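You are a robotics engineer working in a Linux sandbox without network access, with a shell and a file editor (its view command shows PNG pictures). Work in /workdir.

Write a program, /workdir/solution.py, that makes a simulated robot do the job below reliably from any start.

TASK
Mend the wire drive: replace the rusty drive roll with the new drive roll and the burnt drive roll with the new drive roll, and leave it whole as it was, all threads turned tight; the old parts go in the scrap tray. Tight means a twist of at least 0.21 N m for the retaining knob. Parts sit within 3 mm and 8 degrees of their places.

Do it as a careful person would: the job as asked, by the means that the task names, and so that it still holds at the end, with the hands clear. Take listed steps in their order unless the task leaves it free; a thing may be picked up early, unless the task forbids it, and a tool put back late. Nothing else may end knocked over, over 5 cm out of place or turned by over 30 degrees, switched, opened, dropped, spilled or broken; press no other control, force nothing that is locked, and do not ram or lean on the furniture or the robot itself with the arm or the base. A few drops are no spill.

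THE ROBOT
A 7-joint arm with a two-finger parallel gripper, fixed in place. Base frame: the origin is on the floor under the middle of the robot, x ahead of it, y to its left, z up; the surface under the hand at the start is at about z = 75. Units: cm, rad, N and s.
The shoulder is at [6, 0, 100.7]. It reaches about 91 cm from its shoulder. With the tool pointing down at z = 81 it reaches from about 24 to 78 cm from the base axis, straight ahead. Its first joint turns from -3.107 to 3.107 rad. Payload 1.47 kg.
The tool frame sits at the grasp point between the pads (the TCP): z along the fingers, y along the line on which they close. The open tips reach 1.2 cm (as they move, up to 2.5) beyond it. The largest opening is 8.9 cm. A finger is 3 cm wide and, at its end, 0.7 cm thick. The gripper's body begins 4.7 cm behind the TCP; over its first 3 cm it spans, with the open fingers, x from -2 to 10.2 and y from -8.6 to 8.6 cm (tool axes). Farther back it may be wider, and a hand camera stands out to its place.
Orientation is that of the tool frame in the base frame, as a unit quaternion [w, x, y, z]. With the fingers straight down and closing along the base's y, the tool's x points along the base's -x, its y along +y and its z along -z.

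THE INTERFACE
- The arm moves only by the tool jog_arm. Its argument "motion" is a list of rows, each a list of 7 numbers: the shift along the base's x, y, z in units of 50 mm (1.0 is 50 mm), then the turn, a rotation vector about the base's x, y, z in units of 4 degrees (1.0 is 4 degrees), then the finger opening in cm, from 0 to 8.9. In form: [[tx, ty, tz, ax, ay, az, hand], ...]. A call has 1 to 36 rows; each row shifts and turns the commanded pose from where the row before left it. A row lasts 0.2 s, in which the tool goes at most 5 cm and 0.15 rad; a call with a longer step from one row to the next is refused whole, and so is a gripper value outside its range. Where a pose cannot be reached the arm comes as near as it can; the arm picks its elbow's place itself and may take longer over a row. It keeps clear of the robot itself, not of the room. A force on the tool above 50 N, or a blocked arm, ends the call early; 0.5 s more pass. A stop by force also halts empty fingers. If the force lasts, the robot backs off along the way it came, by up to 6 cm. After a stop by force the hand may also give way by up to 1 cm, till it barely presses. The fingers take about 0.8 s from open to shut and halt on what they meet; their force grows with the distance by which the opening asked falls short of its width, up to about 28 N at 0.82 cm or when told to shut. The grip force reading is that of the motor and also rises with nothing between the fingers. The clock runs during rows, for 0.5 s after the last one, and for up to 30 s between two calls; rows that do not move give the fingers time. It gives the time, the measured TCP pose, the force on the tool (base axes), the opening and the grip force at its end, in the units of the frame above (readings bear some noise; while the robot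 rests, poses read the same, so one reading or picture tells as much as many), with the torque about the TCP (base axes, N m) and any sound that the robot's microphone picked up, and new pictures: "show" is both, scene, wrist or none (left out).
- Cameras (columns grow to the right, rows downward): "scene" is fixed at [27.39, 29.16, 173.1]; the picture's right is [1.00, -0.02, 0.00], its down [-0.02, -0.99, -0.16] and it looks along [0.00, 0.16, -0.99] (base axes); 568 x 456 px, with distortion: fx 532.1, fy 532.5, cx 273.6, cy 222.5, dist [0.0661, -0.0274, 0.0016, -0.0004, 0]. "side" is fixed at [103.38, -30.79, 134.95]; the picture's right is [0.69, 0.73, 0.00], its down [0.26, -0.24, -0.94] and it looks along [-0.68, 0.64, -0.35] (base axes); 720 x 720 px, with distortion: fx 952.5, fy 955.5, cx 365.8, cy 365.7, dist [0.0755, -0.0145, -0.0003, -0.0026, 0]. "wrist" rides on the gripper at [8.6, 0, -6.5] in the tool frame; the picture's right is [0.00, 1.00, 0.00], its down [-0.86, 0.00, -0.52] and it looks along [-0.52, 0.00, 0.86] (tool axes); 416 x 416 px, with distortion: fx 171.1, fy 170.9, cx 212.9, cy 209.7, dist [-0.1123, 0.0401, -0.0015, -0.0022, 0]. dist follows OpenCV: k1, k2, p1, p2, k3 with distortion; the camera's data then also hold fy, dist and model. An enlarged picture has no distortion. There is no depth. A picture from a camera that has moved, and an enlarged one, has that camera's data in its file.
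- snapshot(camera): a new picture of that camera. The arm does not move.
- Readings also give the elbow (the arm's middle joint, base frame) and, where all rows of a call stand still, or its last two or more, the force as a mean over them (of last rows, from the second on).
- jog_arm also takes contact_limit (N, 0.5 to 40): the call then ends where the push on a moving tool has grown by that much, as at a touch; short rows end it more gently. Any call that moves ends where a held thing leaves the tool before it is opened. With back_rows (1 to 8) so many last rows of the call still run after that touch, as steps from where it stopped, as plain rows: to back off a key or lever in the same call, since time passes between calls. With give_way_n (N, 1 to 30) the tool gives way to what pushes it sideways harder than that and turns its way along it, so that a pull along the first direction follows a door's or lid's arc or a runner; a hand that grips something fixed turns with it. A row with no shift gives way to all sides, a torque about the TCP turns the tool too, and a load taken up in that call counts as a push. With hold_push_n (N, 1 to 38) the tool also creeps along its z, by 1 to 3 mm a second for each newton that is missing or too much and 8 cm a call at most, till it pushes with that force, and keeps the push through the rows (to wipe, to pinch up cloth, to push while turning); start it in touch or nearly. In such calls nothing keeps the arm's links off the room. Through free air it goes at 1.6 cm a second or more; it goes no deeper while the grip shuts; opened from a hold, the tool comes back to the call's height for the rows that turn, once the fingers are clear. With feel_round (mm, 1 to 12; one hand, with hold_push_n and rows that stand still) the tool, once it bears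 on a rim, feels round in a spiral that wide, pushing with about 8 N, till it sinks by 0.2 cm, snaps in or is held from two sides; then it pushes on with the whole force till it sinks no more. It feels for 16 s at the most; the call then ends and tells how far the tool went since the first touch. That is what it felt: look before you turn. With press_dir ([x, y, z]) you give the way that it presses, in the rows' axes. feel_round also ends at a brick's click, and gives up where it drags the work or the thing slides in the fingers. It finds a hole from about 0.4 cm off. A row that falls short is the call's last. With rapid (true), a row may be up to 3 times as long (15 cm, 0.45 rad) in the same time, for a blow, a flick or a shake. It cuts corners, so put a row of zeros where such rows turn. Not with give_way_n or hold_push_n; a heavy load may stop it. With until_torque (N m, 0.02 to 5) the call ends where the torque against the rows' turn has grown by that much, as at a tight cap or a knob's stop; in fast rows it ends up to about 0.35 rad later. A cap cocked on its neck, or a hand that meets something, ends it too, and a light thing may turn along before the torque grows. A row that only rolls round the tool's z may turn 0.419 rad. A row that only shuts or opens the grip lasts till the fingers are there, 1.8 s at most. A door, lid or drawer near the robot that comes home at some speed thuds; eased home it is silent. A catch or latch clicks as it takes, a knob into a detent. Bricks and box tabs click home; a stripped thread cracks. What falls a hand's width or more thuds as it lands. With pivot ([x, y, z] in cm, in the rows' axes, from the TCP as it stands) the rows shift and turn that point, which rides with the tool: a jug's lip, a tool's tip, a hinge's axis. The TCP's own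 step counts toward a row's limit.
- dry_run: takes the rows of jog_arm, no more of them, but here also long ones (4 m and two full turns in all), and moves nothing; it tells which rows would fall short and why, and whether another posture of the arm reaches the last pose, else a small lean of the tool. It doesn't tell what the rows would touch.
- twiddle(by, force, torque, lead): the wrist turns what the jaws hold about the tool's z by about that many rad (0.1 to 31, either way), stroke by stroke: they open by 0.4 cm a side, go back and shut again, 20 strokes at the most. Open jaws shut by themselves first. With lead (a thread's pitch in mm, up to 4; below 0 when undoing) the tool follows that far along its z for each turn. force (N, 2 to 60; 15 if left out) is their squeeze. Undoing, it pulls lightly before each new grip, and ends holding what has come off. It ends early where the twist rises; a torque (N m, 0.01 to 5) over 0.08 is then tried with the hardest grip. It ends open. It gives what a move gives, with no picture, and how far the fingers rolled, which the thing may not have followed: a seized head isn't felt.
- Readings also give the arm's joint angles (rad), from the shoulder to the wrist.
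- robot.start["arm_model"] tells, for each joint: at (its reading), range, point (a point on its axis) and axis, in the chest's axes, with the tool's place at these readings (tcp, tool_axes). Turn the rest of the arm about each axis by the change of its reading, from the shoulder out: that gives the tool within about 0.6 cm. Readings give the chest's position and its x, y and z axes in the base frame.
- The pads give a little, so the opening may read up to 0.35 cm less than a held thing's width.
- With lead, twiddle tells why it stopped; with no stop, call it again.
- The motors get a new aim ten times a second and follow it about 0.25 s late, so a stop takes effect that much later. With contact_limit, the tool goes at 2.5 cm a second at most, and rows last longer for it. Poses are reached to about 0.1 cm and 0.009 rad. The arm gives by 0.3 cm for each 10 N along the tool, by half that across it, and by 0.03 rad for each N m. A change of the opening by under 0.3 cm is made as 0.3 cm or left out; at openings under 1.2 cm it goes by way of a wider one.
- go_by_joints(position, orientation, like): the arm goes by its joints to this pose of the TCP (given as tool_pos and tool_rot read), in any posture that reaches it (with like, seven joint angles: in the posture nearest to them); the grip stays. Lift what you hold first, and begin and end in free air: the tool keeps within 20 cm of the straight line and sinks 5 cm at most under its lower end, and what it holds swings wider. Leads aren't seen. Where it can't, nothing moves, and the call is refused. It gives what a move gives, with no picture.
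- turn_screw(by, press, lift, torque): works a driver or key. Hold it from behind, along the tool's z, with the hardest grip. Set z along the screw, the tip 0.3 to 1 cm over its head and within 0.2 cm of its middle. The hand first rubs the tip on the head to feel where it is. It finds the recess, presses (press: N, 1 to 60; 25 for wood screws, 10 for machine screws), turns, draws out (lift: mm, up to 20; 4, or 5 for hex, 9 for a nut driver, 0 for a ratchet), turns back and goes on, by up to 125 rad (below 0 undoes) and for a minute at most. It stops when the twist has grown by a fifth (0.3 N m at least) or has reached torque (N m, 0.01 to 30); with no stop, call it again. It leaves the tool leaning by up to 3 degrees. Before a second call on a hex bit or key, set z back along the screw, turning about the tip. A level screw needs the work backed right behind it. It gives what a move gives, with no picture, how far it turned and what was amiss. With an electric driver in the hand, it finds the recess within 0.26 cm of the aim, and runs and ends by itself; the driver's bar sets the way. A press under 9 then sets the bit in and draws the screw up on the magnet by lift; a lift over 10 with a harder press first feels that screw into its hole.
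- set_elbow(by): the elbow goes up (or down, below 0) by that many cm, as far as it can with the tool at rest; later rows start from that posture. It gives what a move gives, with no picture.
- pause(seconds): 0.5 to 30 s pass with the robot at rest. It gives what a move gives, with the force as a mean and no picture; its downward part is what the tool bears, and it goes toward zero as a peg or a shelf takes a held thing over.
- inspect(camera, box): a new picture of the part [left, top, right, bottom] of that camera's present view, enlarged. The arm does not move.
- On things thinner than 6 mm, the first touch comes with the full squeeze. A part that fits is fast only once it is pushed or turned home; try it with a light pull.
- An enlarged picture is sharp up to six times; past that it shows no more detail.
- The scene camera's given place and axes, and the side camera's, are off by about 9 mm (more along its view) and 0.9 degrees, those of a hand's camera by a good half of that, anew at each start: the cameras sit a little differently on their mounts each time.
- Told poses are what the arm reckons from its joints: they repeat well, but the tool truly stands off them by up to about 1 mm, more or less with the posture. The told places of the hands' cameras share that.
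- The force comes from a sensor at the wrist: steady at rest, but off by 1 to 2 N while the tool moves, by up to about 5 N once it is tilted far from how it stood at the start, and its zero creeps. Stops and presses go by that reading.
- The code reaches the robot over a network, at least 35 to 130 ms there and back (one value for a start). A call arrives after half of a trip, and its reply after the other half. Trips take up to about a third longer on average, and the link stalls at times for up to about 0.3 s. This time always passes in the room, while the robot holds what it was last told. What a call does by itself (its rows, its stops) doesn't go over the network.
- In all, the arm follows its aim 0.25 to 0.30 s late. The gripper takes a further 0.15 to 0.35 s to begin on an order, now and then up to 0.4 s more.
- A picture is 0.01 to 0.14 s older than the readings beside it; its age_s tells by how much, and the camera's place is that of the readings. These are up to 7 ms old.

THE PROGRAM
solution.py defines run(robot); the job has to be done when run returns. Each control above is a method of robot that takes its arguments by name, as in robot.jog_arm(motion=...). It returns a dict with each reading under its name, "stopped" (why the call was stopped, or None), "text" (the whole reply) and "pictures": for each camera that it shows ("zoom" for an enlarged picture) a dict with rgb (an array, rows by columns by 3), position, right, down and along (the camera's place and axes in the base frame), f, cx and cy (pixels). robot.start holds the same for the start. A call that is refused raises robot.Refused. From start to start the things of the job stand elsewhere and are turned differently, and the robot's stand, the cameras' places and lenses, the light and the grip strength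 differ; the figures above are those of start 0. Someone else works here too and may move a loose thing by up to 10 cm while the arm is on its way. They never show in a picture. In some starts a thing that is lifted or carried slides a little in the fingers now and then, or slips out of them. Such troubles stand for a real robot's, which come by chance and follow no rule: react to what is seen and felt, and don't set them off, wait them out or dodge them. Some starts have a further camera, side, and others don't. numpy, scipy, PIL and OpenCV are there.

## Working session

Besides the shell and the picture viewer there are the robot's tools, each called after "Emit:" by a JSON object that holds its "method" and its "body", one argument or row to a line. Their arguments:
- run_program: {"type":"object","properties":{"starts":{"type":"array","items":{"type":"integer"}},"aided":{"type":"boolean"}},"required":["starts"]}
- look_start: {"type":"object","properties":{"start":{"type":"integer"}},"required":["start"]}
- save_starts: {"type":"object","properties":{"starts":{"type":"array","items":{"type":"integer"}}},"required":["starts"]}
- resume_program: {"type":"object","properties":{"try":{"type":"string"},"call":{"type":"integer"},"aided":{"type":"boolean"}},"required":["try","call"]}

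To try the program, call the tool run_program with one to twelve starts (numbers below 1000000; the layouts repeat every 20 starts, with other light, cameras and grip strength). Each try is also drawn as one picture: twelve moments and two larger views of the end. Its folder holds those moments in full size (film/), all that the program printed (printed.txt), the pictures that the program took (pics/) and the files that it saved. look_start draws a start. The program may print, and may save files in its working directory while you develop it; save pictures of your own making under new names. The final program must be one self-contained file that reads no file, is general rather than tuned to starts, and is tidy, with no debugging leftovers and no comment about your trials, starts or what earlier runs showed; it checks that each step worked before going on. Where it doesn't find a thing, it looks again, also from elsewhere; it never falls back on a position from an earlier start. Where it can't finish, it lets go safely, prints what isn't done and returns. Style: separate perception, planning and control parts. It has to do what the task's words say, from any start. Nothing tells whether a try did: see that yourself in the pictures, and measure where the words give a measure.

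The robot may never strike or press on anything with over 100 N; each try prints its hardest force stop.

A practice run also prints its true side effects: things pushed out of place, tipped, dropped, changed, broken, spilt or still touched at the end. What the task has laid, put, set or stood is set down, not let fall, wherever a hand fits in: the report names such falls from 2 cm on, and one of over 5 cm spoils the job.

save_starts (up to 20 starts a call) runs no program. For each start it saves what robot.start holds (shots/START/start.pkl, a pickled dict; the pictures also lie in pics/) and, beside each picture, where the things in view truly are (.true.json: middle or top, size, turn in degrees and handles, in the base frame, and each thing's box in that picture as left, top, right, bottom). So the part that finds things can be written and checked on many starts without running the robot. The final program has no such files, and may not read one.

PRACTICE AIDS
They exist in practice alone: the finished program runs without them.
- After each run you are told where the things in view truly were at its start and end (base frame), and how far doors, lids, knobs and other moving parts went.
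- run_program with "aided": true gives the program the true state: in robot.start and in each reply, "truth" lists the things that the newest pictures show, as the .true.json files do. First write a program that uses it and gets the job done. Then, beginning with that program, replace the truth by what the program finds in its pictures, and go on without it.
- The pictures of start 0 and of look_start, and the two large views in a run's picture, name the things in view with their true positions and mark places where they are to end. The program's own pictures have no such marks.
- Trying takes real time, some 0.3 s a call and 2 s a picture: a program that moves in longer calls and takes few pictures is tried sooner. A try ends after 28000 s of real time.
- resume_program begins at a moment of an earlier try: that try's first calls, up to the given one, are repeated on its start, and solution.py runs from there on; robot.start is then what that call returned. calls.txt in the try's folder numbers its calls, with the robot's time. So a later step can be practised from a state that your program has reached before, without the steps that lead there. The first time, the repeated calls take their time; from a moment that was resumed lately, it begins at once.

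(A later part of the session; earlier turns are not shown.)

Emit:
{"method": "resume_program", "body": {
  "try": "011_start0",
  "call": 98,
  "aided": true
}}

```text
start 0: the program ran to its end; ended at 509 s after 24 calls; force stops 0; side effects: none; picture: runs/012_start0/film.png
truly, at the start (base frame, cm): new drive roll middle [11.8, 41.4, 74.7], turned 65.0 degrees; new drive roll middle [11.7, 60.4, 75.7], turned 58.0 degrees; retaining knob middle [22.3, 52.3, 83.6], turned 0.0 degrees; retaining knob middle [30.7, 52.3, 83.6], turned 0.0 degrees; rusty drive roll middle [22.3, 52.3, 81.5], turned 0.0 degrees; burnt drive roll middle [30.7, 52.3, 81.5], turned 0.0 degrees; scrap tray top [44.1, 56.0, 75.4], turned 0.0 degrees; red valve knob middle [0.2, 48.0, 75.9], turned 0.0 degrees; red float middle [3.3, 53.5, 75.9], turned 0.0 degrees; tube cover middle [2.5, 64.0, 80.1], turned 0.0 degrees; hose tail middle [-0.7, 58.0, 77.5], turned 0.0 degrees; flow tube middle [-4.0, 64.8, 79.2], turned 0.0 degrees; flow meter block middle [-15.0, 53.0, 78.3], turned 0.0 degrees; pressure gauge middle [-15.0, 64.5, 77.5], turned 0.0 degrees; wire drive middle [26.5, 56.5, 79.8], turned 0.0 degrees; sintered filter middle [-21.2, 62.0, 75.9], turned 0.0 degrees
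truly, at the end (base frame, cm): new drive roll middle [11.8, 41.4, 74.7], turned 65.0 degrees; new drive roll middle [22.3, 52.3, 81.5], turned -60.0 degrees; retaining knob middle [22.3, 52.3, 83.6], turned -114.0 degrees; retaining knob middle [30.7, 52.3, 83.6], turned 0.0 degrees; rusty drive roll middle [44.1, 53.0, 76.1], turned 0.0 degrees; burnt drive roll middle [30.7, 52.3, 81.5], turned 0.0 degrees; scrap tray top [44.1, 56.0, 75.4], turned 0.0 degrees; wire drive middle [26.5, 56.5, 79.8], turned 0.0 degrees; red float middle [3.3, 53.5, 75.9], turned 0.0 degrees; tube cover middle [2.5, 64.0, 80.1], turned 0.0 degrees; scrap tray middle [44.1, 56.0, 76.2], turned 0.0 degrees; red valve knob middle [0.2, 48.0, 75.9], turned 0.0 degrees; hose tail middle [-0.7, 58.0, 77.5], turned 0.0 degrees; wire drive leaflet middle [28.5, 79.2, 87.3], turned 0.0 degrees; flow tube middle [-4.0, 64.8, 79.2], turned 0.0 degrees; bracket web middle [59.2, 59.0, 78.1], turned 90.0 degrees
j7 -0.712 
 488.3 [22.36, 52.33, 86.14] 126.3 F [0.6, -0.5, 0.6] M [-0.19, 0.26, 0.31] w 2.94 28.5 j7 -0.703 
 489.5 [22.36, 52.33, 86.14] 124.7 F [0.2, -1.4, 1.3] M [-0.14, 0.21, 0.34] w 2.94 28.5 j7 -0.677 
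 490.6 [22.37, 52.33, 86.13] 123.1 F [1.1, 0.5, 0.1] M [-0.21, 0.36, 0.24] w 2.94 28.0 j7 -0.653 
 491.8 [22.37, 52.33, 86.13] 121.7 F [0.5, -1.1, 1.0] M [-0.16, 0.25, 0.41] w 2.94 27.8 j7 -0.628 
     retaining knob [22.3, 52.3, 83.6] -111.0 0 [82.2, 85.0]
     retaining knob [30.7, 52.3, 83.6] 0.0 0 [82.2, 85.0]
     burnt drive roll [30.7, 52.3, 81.5] 0.0 0 [80.8, 82.2]
 493.2 [22.37, 52.33, 86.12] 120.5 F [-0.1, -2.2, 1.9] M [-0.05, 0.11, 0.59] w 2.94 27.7 j7 -0.611 
 494.4 [22.37, 52.34, 86.12] 119.1 F [1.1, 1.4, -0.1] M [0.05, -0.01, 0.31] w 2.94 27.7 j7 -0.588 
 495.6 [22.36, 52.36, 86.12] 117.3 F [0.5, -0.5, 1.1] M [-0.02, 0.12, 0.53] w 2.94 28.0 j7 -0.557 
 496.8 [22.35, 52.37, 86.12] 115.9 F [-0.5, 0.1, -0.1] M [0.25, -0.26, 0.41] w 3.01 27.8 j7 -0.534 
     retaining knob [22.3, 52.3, 83.6] -113.0 0 [82.2, 85.0]
     retaining knob [30.7, 52.3, 83.6] 0.0 0 [82.2, 85.0]
     burnt drive roll [30.7, 52.3, 81.5] 0.0 0 [80.8, 82.2]
 498.0 [22.35, 52.38, 86.11] 114.3 F [0.6, 1.7, -0.1] M [0.04, 0.05, 0.33] w 3.01 27.9 j7 -0.508 
 499.2 [22.34, 52.39, 86.13] 112.8 F [-0.6, -0.4, 0.2] M [0.13, -0.1, 0.46] w 3.01 27.6 j7 -0.483 
 500.4 [22.35, 52.36, 86.13] 111.2 F [-0.3, 1.9, -0.3] M [0.21, -0.19, 0.42] w 3.01 28.1 j7 -0.461 
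 501.6 [22.35, 52.37, 86.12] 109.7 F [-0.4, 0.1, -0.1] M [0.24, -0.32, 0.32] w 3.01 27.4 j7 -0.435 
     retaining knob [22.3, 52.3, 83.6] -114.0 0 [82.2, 85.0]
     retaining knob [30.7, 52.3, 83.6] 0.0 0 [82.2, 85.0]
     burnt drive roll [30.7, 52.3, 81.5] 0.0 0 [80.8, 82.2]
 502.9 [22.34, 52.38, 86.12] 108.1 F [0.3, 1.9, 0.0] M [0.17, -0.16, 0.23] w 3.01 27.8 j7 -0.408 
 504.0 [22.35, 52.38, 86.12] 106.7 F [0.8, 1.4, 0.0] M [0.05, 0.1, 0.18] w 3.01 28.1 j7 -0.384 
 505.2 [22.35, 52.37, 86.12] 105.0 F [1.2, 1.4, -0.2] M [-0.08, 0.19, 0.17] w 2.94 27.9 j7 -0.356 
 506.4 [22.35, 52.39, 86.12] 103.6 F [0.9, 1.5, 0.2] M [-0.14, 0.25, 0.07] w 2.94 27.7 j7 -0.335 
     retaining knob [22.3, 52.3, 83.6] -114.0 0 [82.2, 85.0]
     retaining knob [30.7, 52.3, 83.6] 0.0 0 [82.2, 85.0]
     burnt drive roll [30.7, 52.3, 81.5] 0.0 0 [80.8, 82.2]
 508.1 [22.32, 52.3, 86.19] 103.0 F [0.1, -0.2, 0.0] M [0.04, 0.02, 0.0] w 4.56 0.2 j7 -0.328 
 509.1 [22.36, 52.29, 92.15] 103.0 F [0.5, 0.3, -0.4] M [-0.03, 0.09, 0.0] w 4.56 0.1 j7 -0.368
```

```bash
mkdir -p /workdir/src; cd /workdir; cat > src/a_geometry.py <<'EOF'
"""Replace both rolls of a wire drive and screw the retaining knobs tight again.

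Lengths are in cm and angles in rad. The parts of the file are: geometry, the models of the
things and of the hand, perception, planning, control, and the job that strings them together.
"""
import cv2
import numpy as np
from scipy import ndimage
from scipy.spatial import cKDTree
from scipy.spatial.transform import Rotation

# ----------------------------------------------------------------------------------------------
# Geometry
# ----------------------------------------------------------------------------------------------

UP = np.array([0.0, 0.0, 1.0])
DEG = np.pi / 180


def wrap(angle, period=2 * np.pi):
    return (angle + period / 2) % period - period / 2


def unit(vector):
    return vector / (np.linalg.norm(vector, axis=-1, keepdims=True) + 1e-12)


def turn(rotvec):
    return Rotation.from_rotvec(rotvec).as_matrix()


def rotvec_of(matrix):
    return Rotation.from_matrix(matrix).as_rotvec()


def swing(source, target):
    """The shortest rotation that takes one direction to another."""
    axis = np.cross(source, target)
    return turn(unit(axis) * np.arctan2(np.linalg.norm(axis), np.dot(source, target)))


class Pose:
    """A rigid transform: axes R (as columns) and origin p."""

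    def __init__(self, p=(0, 0, 0), R=None):
        self.p = np.array(p, float)
        self.R = np.eye(3) if R is None else np.array(R, float)

    @staticmethod
    def level(p, yaw=0.0):
        return Pose(p, turn(UP * yaw))

    @staticmethod
    def hanging(p, yaw):
        """A tool pose with the fingers straight down and the camera towards yaw."""
        return Pose(p, turn(UP * yaw) @ np.diag([1.0, -1.0, -1.0]))

    def __matmul__(self, other):
        return Pose(self(other.p), self.R @ other.R)

    def __call__(self, points):
        return np.asarray(points, float) @ self.R.T + self.p

    def inverse(self):
        return Pose(-self.R.T @ self.p, self.R.T)

    def shifted(self, shift):
        return Pose(self.p + shift, self.R)

    def nudged(self, step):
        """Moved by a shift and a rotation vector, both in its own axes."""
        return self @ Pose(step[:3], turn(step[3:]))

    @property
    def axis(self):
        return self.R[:, 2]

    @property
    def tilt(self):
        """The angle between the z axis and the plumb line."""
        return np.arccos(min(1.0, abs(self.axis[2])))

    @property
    def yaw(self):
        """The heading of the x axis once the z axis has been swung plumb."""
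        x = swing(self.axis, UP * (1 if self.axis[2] >= 0 else -1)) @ self.R[:, 0]
        return np.arctan2(x[1], x[0])


class Outline:
    """Points along a thing's edges, with their tangents.

    The thing lies to the left of the tangent, seen from above; shade is 1 where it is lighter
    than what is beside it, -1 where it is darker and 0 where either may be.
    """

    def __init__(self, points, tangents, shade=0):
        self.points = np.asarray(points, float)
        self.tangents = unit(np.asarray(tangents, float))
        self.shade = np.zeros(len(self.points)) + shade

    def __add__(self, other):
        return Outline(np.vstack([self.points, other.points]),
                       np.vstack([self.tangents, other.tangents]),
                       np.concatenate([self.shade, other.shade]))

    def __len__(self):
        return len(self.points)

    def only(self, keep):
        return Outline(self.points[keep], self.tangents[keep], self.shade[keep])


def circle(centre, radius, count, shade=0):
    a = np.arange(count) * 2 * np.pi / count
    rim = np.c_[np.cos(a), np.sin(a), 0 * a]
    return Outline(np.asarray(centre) + radius * rim, np.cross(UP, rim), shade)


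def polygon(corners, spacing, shade=0, margin=0.0):
    corners = np.asarray(corners, float)
    points, tangents = [], []
    for a, b in zip(corners, np.roll(corners, -1, 0)):
        length = np.linalg.norm(b - a)
        count = max(1, round((length - 2 * margin) / spacing))
        along = margin + (np.arange(count) + 0.5) / count * (length - 2 * margin)
        points += [a + (b - a) * s / length for s in along]
        tangents += [b - a] * count
    return Outline(points, tangents, shade)


def rectangle(x, y, z):
    return [(x[0], y[0], z), (x[1], y[0], z), (x[1], y[1], z), (x[0], y[1], z)]


class Box:
    """A solid between limits in x, y and z."""

    def __init__(self, x, y, z):
        limits = np.sort(np.array([x, y, z], float))
        self.centre, self.half = limits.mean(1), np.diff(limits)[:, 0] / 2

    def distance(self, points):
        over = np.abs(points - self.centre) - self.half
        return np.linalg.norm(np.maximum(over, 0), axis=-1) + np.minimum(over.max(-1), 0)


class Cylinder:
    """A solid whose axis runs along z."""

    def __init__(self, centre, radius, z):
        self.centre, self.radius, self.z = np.array(centre[:2], float), radius, z

    def distance(self, points):
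        out = np.linalg.norm(points[..., :2] - self.centre, axis=-1) - self.radius
        over = np.maximum(self.z[0] - points[..., 2], points[..., 2] - self.z[1])
        return (np.hypot(np.maximum(out, 0), np.maximum(over, 0))
                + np.minimum(np.maximum(out, over), 0))


def distance_to(solids, points):
    return np.min([solid.distance(points) for solid in solids], axis=0)


def hidden_by(solids, points, eye, margin=0.0):
    """Which points cannot be seen from the eye for these solids."""
    steps = np.r_[0.2:4:0.25, 4:20:0.6]
    ray = eye - points
    steps = np.minimum(steps, np.linalg.norm(ray, axis=1)[:, None] - 2.5)
    samples = points[:, None] + unit(ray)[:, None] * steps[..., None]
    return (distance_to(solids, samples) < np.minimum(margin, steps * 0.2 - 0.06)).any(1)

EOF
cat > src/c_fit.py <<'EOF'

# ----------------------------------------------------------------------------------------------
# Perception: pictures and the fitting of outlines to them
# ----------------------------------------------------------------------------------------------

def told_pose(picture):
    axes = np.c_[picture["right"], picture["down"], picture["along"]]
    return Pose(picture["position"], Rotation.from_matrix(axes).as_matrix())


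class Lens:
    def __init__(self, picture):
        self.f = np.array([picture["f"], picture.get("fy", picture["f"])], float)
        self.centre = np.array([picture["cx"], picture["cy"]], float)
        self.dist = picture.get("dist")
        self.size = np.array(picture["rgb"].shape[1::-1])

    def project(self, local):
        """The pixels of points given in the camera's axes."""
        xy = np.clip(local[..., :2] / np.maximum(local[..., 2:], 0.5), -2.5, 2.5)
        if self.dist is not None:
            k1, k2, p1, p2, k3 = self.dist
            x, y = xy[..., 0], xy[..., 1]
            r2 = x * x + y * y
            gain = 1 + r2 * (k1 + r2 * (k2 + r2 * k3))
            xy = np.stack([x * gain + 2 * p1 * x * y + p2 * (r2 + 2 * x * x),
                           y * gain + p1 * (r2 + 2 * y * y) + 2 * p2 * x * y], -1)
        return xy * self.f + self.centre

    def shows(self, pixels, border=2):
        return ((pixels >= border) & (pixels <= self.size - 1 - border)).all(-1)


class View:
    """A picture with its camera; hand holds the tool's pose and the solids that ride on it."""

    def __init__(self, picture, mount=None, hand=None):
        self.rgb = picture["rgb"].astype(np.float32)
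        self.lens = Lens(picture)
        self.told = told_pose(picture)
        self.camera = self.told @ (mount or Pose())
        self.hand = hand
        self.smooth = cv2.GaussianBlur(np.sqrt(self.rgb + 20) * 20, (0, 0), 0.8)

    def project(self, points):
        return self.lens.project(self.camera.inverse()(points))

    def sample(self, pixels, image=None):
        pixels = pixels.astype(np.float32)
        return cv2.remap(self.smooth if image is None else image, pixels[..., 0], pixels[..., 1],
                         cv2.INTER_LINEAR, borderMode=cv2.BORDER_REPLICATE)

    def sees(self, points):
        seen = self.lens.shows(self.project(points))
        if self.hand:
            tool, solids = self.hand
            back = tool.inverse()
            seen &= ~hidden_by(solids, back(points), back(self.camera.p), 0.15)
        return seen


class Edges:
    """An outline as one view shows it, and the picture's edges that go with it."""

    def __init__(self, view, shape, pose):
        outline = shape(pose.inverse()(view.camera.p))
        outline = outline.only(view.sees(pose(outline.points)))
        local = (view.camera.inverse() @ pose)(outline.points)
        self.view, self.points, self.shade = view, outline.points, outline.shade
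        self.pixels = view.lens.project(local)
        along = unit(view.project(pose(outline.points + 0.02 * outline.tangents)) - self.pixels)
        self.along, self.normals = along, along[:, ::-1] * [1, -1]
        self.scale = view.lens.f[0] / np.maximum(local[:, 2], 1)
        self.targets = self.strength = None

    def contrast(self, change):
        """How well changes of colour across the edges suit the outline."""
        size = np.linalg.norm(change, axis=-1) / np.sqrt(3)
        shade = self.shade.reshape((-1,) + (1,) * (size.ndim - 1))
        return np.where(shade * change.mean(-1) < 0, 0, size)

    def match(self, reach):
        """Find the edge within reach of each point, along its normal."""
        width = np.maximum(reach * self.scale, 1.5)[:, None]
        steps = np.arange(-np.ceil(width.max()) - 1.5, np.ceil(width.max()) + 1.6, 0.5)
        line = self.pixels[:, None] + self.normals[:, None] * steps[:, None]
        colour = sum(self.view.sample(line + s * self.along[:, None]) for s in (-1, 0, 1)) / 3
        slope, steps = self.contrast(colour[:, 2:] - colour[:, :-2]), steps[1:-1]
        before, here, after = slope[:, :-2], slope[:, 1:-1], slope[:, 2:]
        steps = steps[1:-1]
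        peak = (here >= before) & (here > after) & (np.abs(steps) <= width)
        best = np.argmax(peak * np.sqrt(here) * np.exp(-(steps / width) ** 2), axis=1)
        at = np.arange(len(best)), best
        between = (before[at] - after[at]) / np.minimum(
            2 * (before[at] - 2 * here[at] + after[at]), -1e-6)
        offset = steps[best] + 0.5 * np.clip(between, -0.5, 0.5)
        self.targets = self.pixels + self.normals * offset[:, None]
        self.strength = here[at] * peak[at]
        return self

    def best_shift(self, reach):
        """The sideways shift of the whole outline, in the base frame, that fits the best."""
        scale = np.median(self.scale)
        step = max(1.0, 0.05 * scale)
        grid = np.arange(-np.ceil(reach * scale / step), np.ceil(reach * scale / step) + 1) * step
        shifts = np.stack(np.meshgrid(grid, grid), -1).reshape(-1, 2)
        at = self.pixels[:, None] + shifts * (self.scale / scale)[:, None, None]
        across = self.normals[:, None] * 1.5 * step
        change = self.view.sample(at + across) - self.view.sample(at - across)
        best = shifts[np.argmax(np.sqrt(np.minimum(self.contrast(change), 60)).sum(0))]
        return self.view.camera.R[:, :2] @ best / scale

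    def errors(self, pose):
        """The distances from the matched edges in cm, and their derivatives."""
        relative = self.view.camera.inverse() @ pose
        local = relative(self.points)
        error = ((self.view.lens.project(local) - self.targets) * self.normals).sum(1) / self.scale
        push = np.c_[self.normals, -(self.normals * local[:, :2]).sum(1) / local[:, 2]]
        own = push @ relative.R
        return error, np.c_[own, np.cross(self.points, own), -push, -np.cross(local, push)]


EDGE_NOISE = 0.04
FAINT_EDGE = 2.5


def adjust(matches, pose, prior, spread, tolerance, mount=None):
    """Move a pose, and the camera's mount if one is given, onto matched edges."""
    free = 6 if mount is None else 12
    stiffness = 1 / np.r_[spread, MOUNT_SPREAD][:free] ** 2
    for _ in range(4):
        offset = prior.inverse() @ pose
        drift = np.r_[offset.p, rotvec_of(offset.R)]
        if mount is not None:
            drift = np.r_[drift, mount.p, rotvec_of(mount.R)]
            for edges in matches:
                edges.view.camera = edges.view.told @ mount
        normal, pull = np.diag(stiffness), -stiffness * drift
        for edges in matches:
            error, slopes = edges.errors(pose)
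            weight = (edges.strength ** 2 / (edges.strength ** 2 + 4 * FAINT_EDGE ** 2)
                      / (1 + (error / np.maximum(tolerance, 0.3 / edges.scale)) ** 2)
                      / EDGE_NOISE ** 2)
            normal += slopes[:, :free].T * weight @ slopes[:, :free]
            pull -= slopes[:, :free].T @ (weight * error)
        step = np.linalg.solve(normal, pull)
        pose = pose.nudged(step[:6])
        if mount is not None:
            mount = mount.nudged(step[6:])
    return pose, mount


def match_all(views, shape, pose, reach):
    found = [Edges(view, shape, pose) for view in views]
    return [edges.match(reach) for edges in found if len(edges.points) >= 8]


def support(views, shape, pose, within=0.04):
    """The share of an outline's points that lie on an edge in the pictures."""
    hits = [(np.abs(edges.errors(pose)[0]) < np.maximum(within, 0.6 / edges.scale))
            & (edges.strength > FAINT_EDGE) for edges in match_all(views, shape, pose, 3 * within)]
    return float(np.concatenate(hits).mean()) if hits else 0.0


def fit(views, shape, pose, spread, reaches, prior=None):
    """The pose near a guess at which an outline lies on the edges of the pictures."""
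    prior = prior or pose
    for reach in reaches:
        pose, _ = adjust(match_all(views, shape, pose, reach), pose, prior, spread, reach / 4)
    return pose

EOF
cat > dev/measure.py <<'EOF'
import sys,pickle,glob
exec(open('src/a_geometry.py').read()); MOUNT_SPREAD=np.r_[[0.6]*3,[0.01]*3]; exec(open('src/c_fit.py').read())
from scipy.optimize import least_squares
m0=np.load('dev/m0.npy'); mount=Pose(m0[:3],turn(m0[3:]))
def load(f,mount): return View(pickle.load(open(f,'rb'))['pic'],mount)
V=[load(f,mount) for f in sorted(glob.glob('runs/008_start0/m??.pkl'))]
def gear(c,n,root,tip,ph,a=0.125,b=0.375):
    k=np.arange(n)[:,None]; ang=((k+ph+np.array([-b,-a,a,b]))*2*np.pi/n).ravel(); r=np.tile([root,tip,tip,root],n)
    o=polygon(np.c_[c[0]+r*np.cos(ang),c[1]+r*np.sin(ang),0*r+c[2]],1.0,1)
    return o.only(np.arange(len(o))%2==0)
SOL=[Cylinder((4.2,0),2.0,(0,1.4)),Cylinder((4.2,0),1.5,(0,4.2)),Cylinder((-4.2,0),1.0,(0,1.4)),Cylinder((-4.2,0),0.4,(0,2.9)),Cylinder((4.2,3.6),1.55,(0,1.4)),Cylinder((-4.2,3.6),1.55,(0,1.4)),Cylinder((7.7,-3.3),1.5,(-.8,2)),Cylinder((7.7,5.3),.9,(1.5,3.9)),Cylinder((-7.7,5.3),.9,(1.5,3.9))]
def vis(o,sol=SOL): return lambda eye:o.only(~hidden_by(sol,o.points,eye,0.1))
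G=gear((4.2,0,0),33,2.5,2.7,-.39)+gear((-4.2,0,0),33,2.5,2.7,-.39)+gear((0,-1.2,0),21,1.55,1.75,-.375)
pose=Pose([26.6,52.32,80.8]); prior=pose
for reach in [0.12,0.1,0.08,0.06,0.06]:
    pose,mount=adjust(match_all(V,vis(G),pose,reach),pose,prior,np.r_[[2]*3,[.02]*3],reach/4,mount)
for v in V: v.camera=v.told@mount
print(np.round(pose.p,3),np.round(rotvec_of(pose.R)/DEG,2),np.round(mount.p,3),np.round(rotvec_of(mount.R)/DEG,2),support(V,vis(G),pose))
P=[fit([v],vis(G),pose,np.r_[[.05]*3,[.002]*3],[0.1,0.06,0.06]) for v in V]
print(np.round(np.array([p.p-pose.p for p in P]).T,2))
def measure(name,make,x0,sol=SOL,reaches=(0.25,0.15,0.08,0.05),views=None,poses=None):
    x=np.array(x0,float); views=views or V; poses=poses or P
    for reach in reaches:
        M=[]
        for v,p in zip(views,poses):
            o=make(x); keep=v.sees(p(o.points))
            if sol: keep&=~hidden_by(sol,o.points,p.inverse()(v.camera.p),0.1)
            if keep.sum()<4: continue
            e=Edges(v,lambda eye:o.only(keep),p).match(reach); M.append((e,keep,p))
        def res(x):
            o=make(x); out=[]
            for e,keep,p in M:
                e.points=o.points[keep]; out.append(e.errors(p)[0]*(e.strength>3))
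            return np.concatenate(out)
        s=least_squares(res,x,loss='cauchy',f_scale=reach/5); x=s.x
    st=np.concatenate([e.strength for e,_,_ in M]); r=res(x)
    print(name,np.round(x,3),'mad %.3f'%np.median(abs(r[st>3])),'strong %.2f'%(st>3).mean(),'median strength %.1f'%np.median(st))
    return x
if __name__=='__main__':
    for s in (-1,1):
        measure('gear',lambda x:gear((x[0],x[1],x[2]),33,2.5,2.7,x[3],x[4]-.125,x[4]+.125),[4.2*s,0,0,-.39,.25],reaches=(0.08,0.05))
        measure('pin',lambda x:circle(x[:3],x[3],24,-1),[4.2*s,3.6,1.55,.5],sol=None)
        measure('roller',lambda x:circle(x[:3],x[3],48,1),[4.2*s,3.6,1.4,1.5],sol=SOL[:2]+SOL[6:])
        measure('red',lambda x:circle(x[:3],x[3],24,0),[7.7*s,5.3,3.9,.85],sol=None,reaches=(0.4,0.25,0.15,0.08))
        def R4(x,n=12):
            c=np.array(rectangle(x[:2],x[2:4],x[4])); t=np.linspace(.08,.92,n)[:,None]
            return Outline(np.vstack([a+(b-a)*t for a,b in zip(c,np.roll(c,-1,0))]),np.vstack([np.tile(b-a,(n,1)) for a,b in zip(c,np.roll(c,-1,0))]),sh)
        sh=1; measure('plate',R4,[*sorted([.8*s,8.4*s]),3.05,6.1,0])
        sh=0; measure('guide',R4,[*sorted([7.6*s,9.0*s]),1.7,2.8,1.4],sol=SOL[:2]+SOL[6:])
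    sh=0; measure('guide',R4,[-.7,.7,1.7,2.8,1.4],sol=SOL[:2]+SOL[6:])
    sh=-1; measure('deck',R4,[-9.7,9.7,-5.2,7.4,-.9],reaches=(0.5,0.3,0.15,0.08))
    measure('small',lambda x:gear((x[0],x[1],x[2]),21,1.55,1.75,x[3],x[4]-.125,x[4]+.125),[0,-1.2,0,-.375,.25],reaches=(0.08,0.05))
    measure('stud',lambda x:circle(x[:3],x[3],24,1),[-4.2,0,2.8,.26],sol=None,reaches=(0.15,0.08,0.05),views=V[12:16],poses=P[12:16])
    measure('knob top',lambda x:circle(x[:3],x[3],48,0),[4.2,0,4.2,1.4],sol=None,reaches=(0.15,0.08,0.05))
    pickle.dump((mount.p,mount.R,pose.p,pose.R),open('dev/cal0.pkl','wb'))
EOF
python3 dev/measure.py
```

```text
[26.608 52.282 80.802] [-0.13 -0.15  0.01] [0.068 0.54  0.802] [ 0.32  0.12 -0.18] 0.9753761969904241
[[-0.    0.01 -0.02 -0.   -0.    0.02 -0.   -0.01  0.01  0.01  0.    0.
  -0.02 -0.    0.02 -0.02 -0.01  0.02 -0.   -0.  ]
 [ 0.    0.   -0.01  0.01  0.    0.01 -0.01  0.02  0.   -0.01 -0.02 -0.01
   0.   -0.   -0.    0.02  0.01 -0.    0.    0.01]
 [-0.    0.    0.   -0.01  0.01  0.01  0.01  0.01  0.03  0.01 -0.01 -0.01
   0.01  0.01  0.02  0.01 -0.01  0.   -0.02  0.01]]
gear [-4.193e+00  5.000e-03  1.000e-03 -3.820e-01  2.720e-01] mad 0.004 strong 1.00 median strength 42.8
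pin [-4.188  3.644  1.499  0.497] mad 0.009 strong 1.00 median strength 52.9
roller [-4.189  3.631  1.388  1.439] mad 0.010 strong 0.94 median strength 24.3
red [-7.993  5.469  3.887  0.876] mad 0.017 strong 0.96 median strength 15.7
plate [-8.46  -0.82   3.046  6.181 -0.205] mad 0.013 strong 0.99 median strength 39.1
guide [-9.365 -7.818  1.785  2.889  1.165] mad 0.011 strong 0.99 median strength 17.5
gear [ 4.191e+00 -4.000e-03  5.000e-03 -3.820e-01  2.700e-01] mad 0.004 strong 1.00 median strength 45.7
pin [4.195 3.632 1.514 0.494] mad 0.008 strong 1.00 median strength 54.0
roller [4.193 3.617 1.386 1.442] mad 0.011 strong 0.90 median strength 28.7
red [7.982 5.44  3.902 0.887] mad 0.018 strong 0.91 median strength 14.1
plate [ 0.841  8.46   3.04   6.163 -0.186] mad 0.011 strong 0.99 median strength 39.9
guide [7.815 9.37  1.766 2.864 1.161] mad 0.009 strong 0.97 median strength 15.1
guide [-0.772  0.768  1.772  2.895  1.172] mad 0.012 strong 0.99 median strength 17.2
deck [-9.94   9.929 -5.237  7.648 -1.02 ] mad 0.008 strong 0.87 median strength 23.1
small [-0.003 -1.196 -0.002 -0.378  0.28 ] mad 0.005 strong 1.00 median strength 48.1
stud [-4.198 -0.007  2.692  0.3  ] mad 0.002 strong 1.00 median strength 35.4
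knob top [ 4.193 -0.027  4.188  1.451] mad 0.013 strong 0.94 median strength 16.1
```

```bash
cd /workdir; cat > dev/measure2.py <<'EOF'
import sys; sys.path.insert(0,'dev')
from measure import *
def hexo(c,inr,ang,n=8,sh=0):
    a=ang+np.pi/6+np.arange(6)*np.pi/3; C=np.c_[c[0]+inr/np.cos(np.pi/6)*np.cos(a),c[1]+inr/np.cos(np.pi/6)*np.sin(a),0*a+c[2]]
    t=np.linspace(.1,.9,n)[:,None]
    return Outline(np.vstack([a+(b-a)*t for a,b in zip(C,np.roll(C,-1,0))]),np.vstack([np.tile(b-a,(n,1)) for a,b in zip(C,np.roll(C,-1,0))]),sh)
def polar(v,p,c,z,r0,r1):
    A,Rr=np.meshgrid(np.radians(np.arange(0,360,0.5)),np.arange(r0,r1,0.005))
    return v.sample(v.project(p(np.stack([c[0]+Rr*np.cos(A),c[1]+Rr*np.sin(A),0*A+z],-1))),v.rgb)
def side(v,p,c,r,z0,z1):
    e=p.inverse()(v.camera.p); a0=np.arctan2(e[1]-c[1],e[0]-c[0])
    A,Z=np.meshgrid(a0+np.radians(np.arange(-75,75,0.5)),np.arange(z1,z0,-0.01))
    return v.sample(v.project(p(np.stack([c[0]+r*np.cos(A),c[1]+r*np.sin(A),Z],-1))),v.rgb)
out=[]; sd=[]
for f in ['runs/009_start0/h4.pkl','runs/007_start0/w_stud.pkl']:
    v=load(f,mount); p=fit([v],vis(G,SOL+[Cylinder((-4.2,0),2,(0,1.4))]),pose,np.r_[[.05]*3,[.001]*3],[0.1,0.06,0.06])
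    x=measure('hex',lambda x:hexo([x[0],x[1],1.4],x[2],x[3]),[-4.2,0,1.0,0],sol=None,views=[v],poses=[p],reaches=(.1,.06,.04))
    measure('top',lambda x:circle([x[0],x[1],1.4],x[2],60),[-4.2,0,1.95],sol=None,views=[v],poses=[p],reaches=(.1,.06,.03))
    out.append(polar(v,p,x,1.4,1.7,2.2))
R=[load(f,mount) for f in sorted(glob.glob('runs/008_start0/r??.pkl'))]
PP=[Pose([11.8,60.4,75])]*2
x=measure('hex',lambda x:hexo(x[:3],x[3],x[4]),[0,0,1.4,1.0,-2*DEG],sol=None,views=R,poses=PP,reaches=(.2,.1,.06,.04))
measure('top',lambda x:circle(x[:3],x[3],60),[0,0,1.4,1.95],sol=None,views=R,poses=PP,reaches=(.2,.1,.06,.03))
out.append(polar(R[0],PP[0],x,x[2],1.7,2.2))
v=load('runs/009_start0/h1.pkl',mount)
for i in (16,17,19): sd.append(side(V[i],P[i],(4.2,0),2.0,-0.2,4.4))
for i in (16,17,19): sd.append(side(V[i],P[i],(4.2,0),1.45,-0.2,4.4))
K=[load(f,mount) for f in sorted(glob.glob('runs/008_start0/k??.pkl'))]; PK=[Pose([34.3,49.0,80])]*3
x=measure('knobtop',lambda x:circle(x[:3],x[3],60),[0,0,2.8,1.45],sol=None,views=K,poses=PK,reaches=(.2,.1,.06,.03))
out.append(polar(K[0],PK[0],x,x[2],1.2,1.7)*2); out.append(polar(V[18],P[18],(4.2,0),4.2,1.2,1.7)*2)
im=np.vstack(out); s=np.hstack([np.clip(a*1.8,0,255) for a in sd[3:]])
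k=side(K[1],PK[1],x,1.3,-0.3,3.0)*2.5; k2=side(K[1],PK[1],x,1.45,-0.3,3.0)*2.5
W=np.zeros((830,1620,3)); W[:500,:720]=im; W[:460,720:]=s; W[500:830,:300]=k; W[500:830,310:610]=k2
W[500:830,640:970]=cv2.resize(K[1].rgb,(330,330))*2; W[500:830,980:1310]=cv2.resize(K[2].rgb,(330,330))*2
cv2.imwrite('pics/t.png',np.clip(W,0,255).astype(np.uint8)[:,:,::-1])
EOF
python3 dev/measure2.py | tail -7
```

```text
hex [-4.157e+00  1.500e-02  9.800e-01 -3.000e-03] mad 0.001 strong 0.96 median strength 66.0
top [-4.156  0.014  1.944] mad 0.001 strong 0.93 median strength 41.8
hex [-4.196e+00  1.000e-03  9.820e-01  0.000e+00] mad 0.001 strong 0.90 median strength 26.4
top [-4.195 -0.007  1.949] mad 0.003 strong 1.00 median strength 8.4
hex [-0.006  0.068  1.263  0.989 -0.033] mad 0.003 strong 1.00 median strength 46.8
top [1.000e-03 9.100e-02 1.228e+00 1.984e+00] mad 0.008 strong 0.99 median strength 34.5
knobtop [0.01  0.005 2.78  1.47 ] mad 0.008 strong 0.83 median strength 9.8Traceback (most recent call last):
  File "/workdir/dev/measure2.py", line 33, in <module>
    W=np.zeros((830,1620,3)); W[:500,:720]=im; W[:460,720:]=s; W[500:830,:300]=k; W[500:830,310:610]=k2
                              ~^^^^^^^^^^^
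ValueError: could not broadcast input array from shape (503,720,3) into shape (500,720,3)
```

View /workdir/pics/t.png

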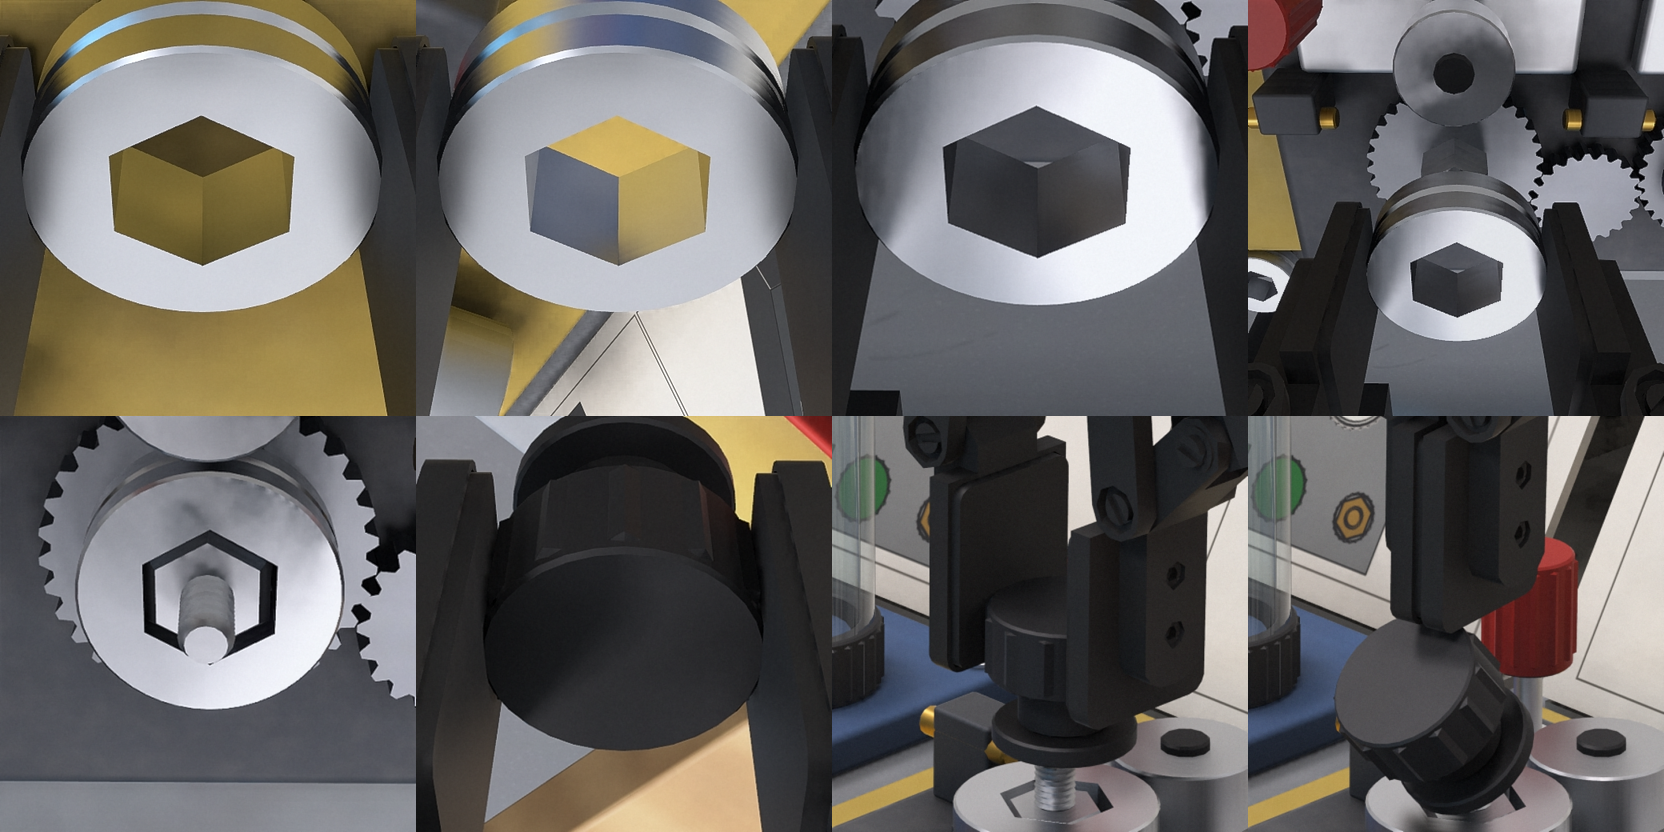

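```bash
cd /workdir; sed -i 's/W\[:500,:720\]=im; W\[:460,720:\]=s; W\[500:830,:300\]=k; W\[500:830,310:610\]=k2/W[:500,:720]=im[:500]; W[:460,720:]=s[:460]; W[500:830,:300]=k[:330]; W[500:830,310:610]=k2[:330]/' dev/measure2.py; python3 dev/measure2.py >/dev/null
```

```text
(no output)
```

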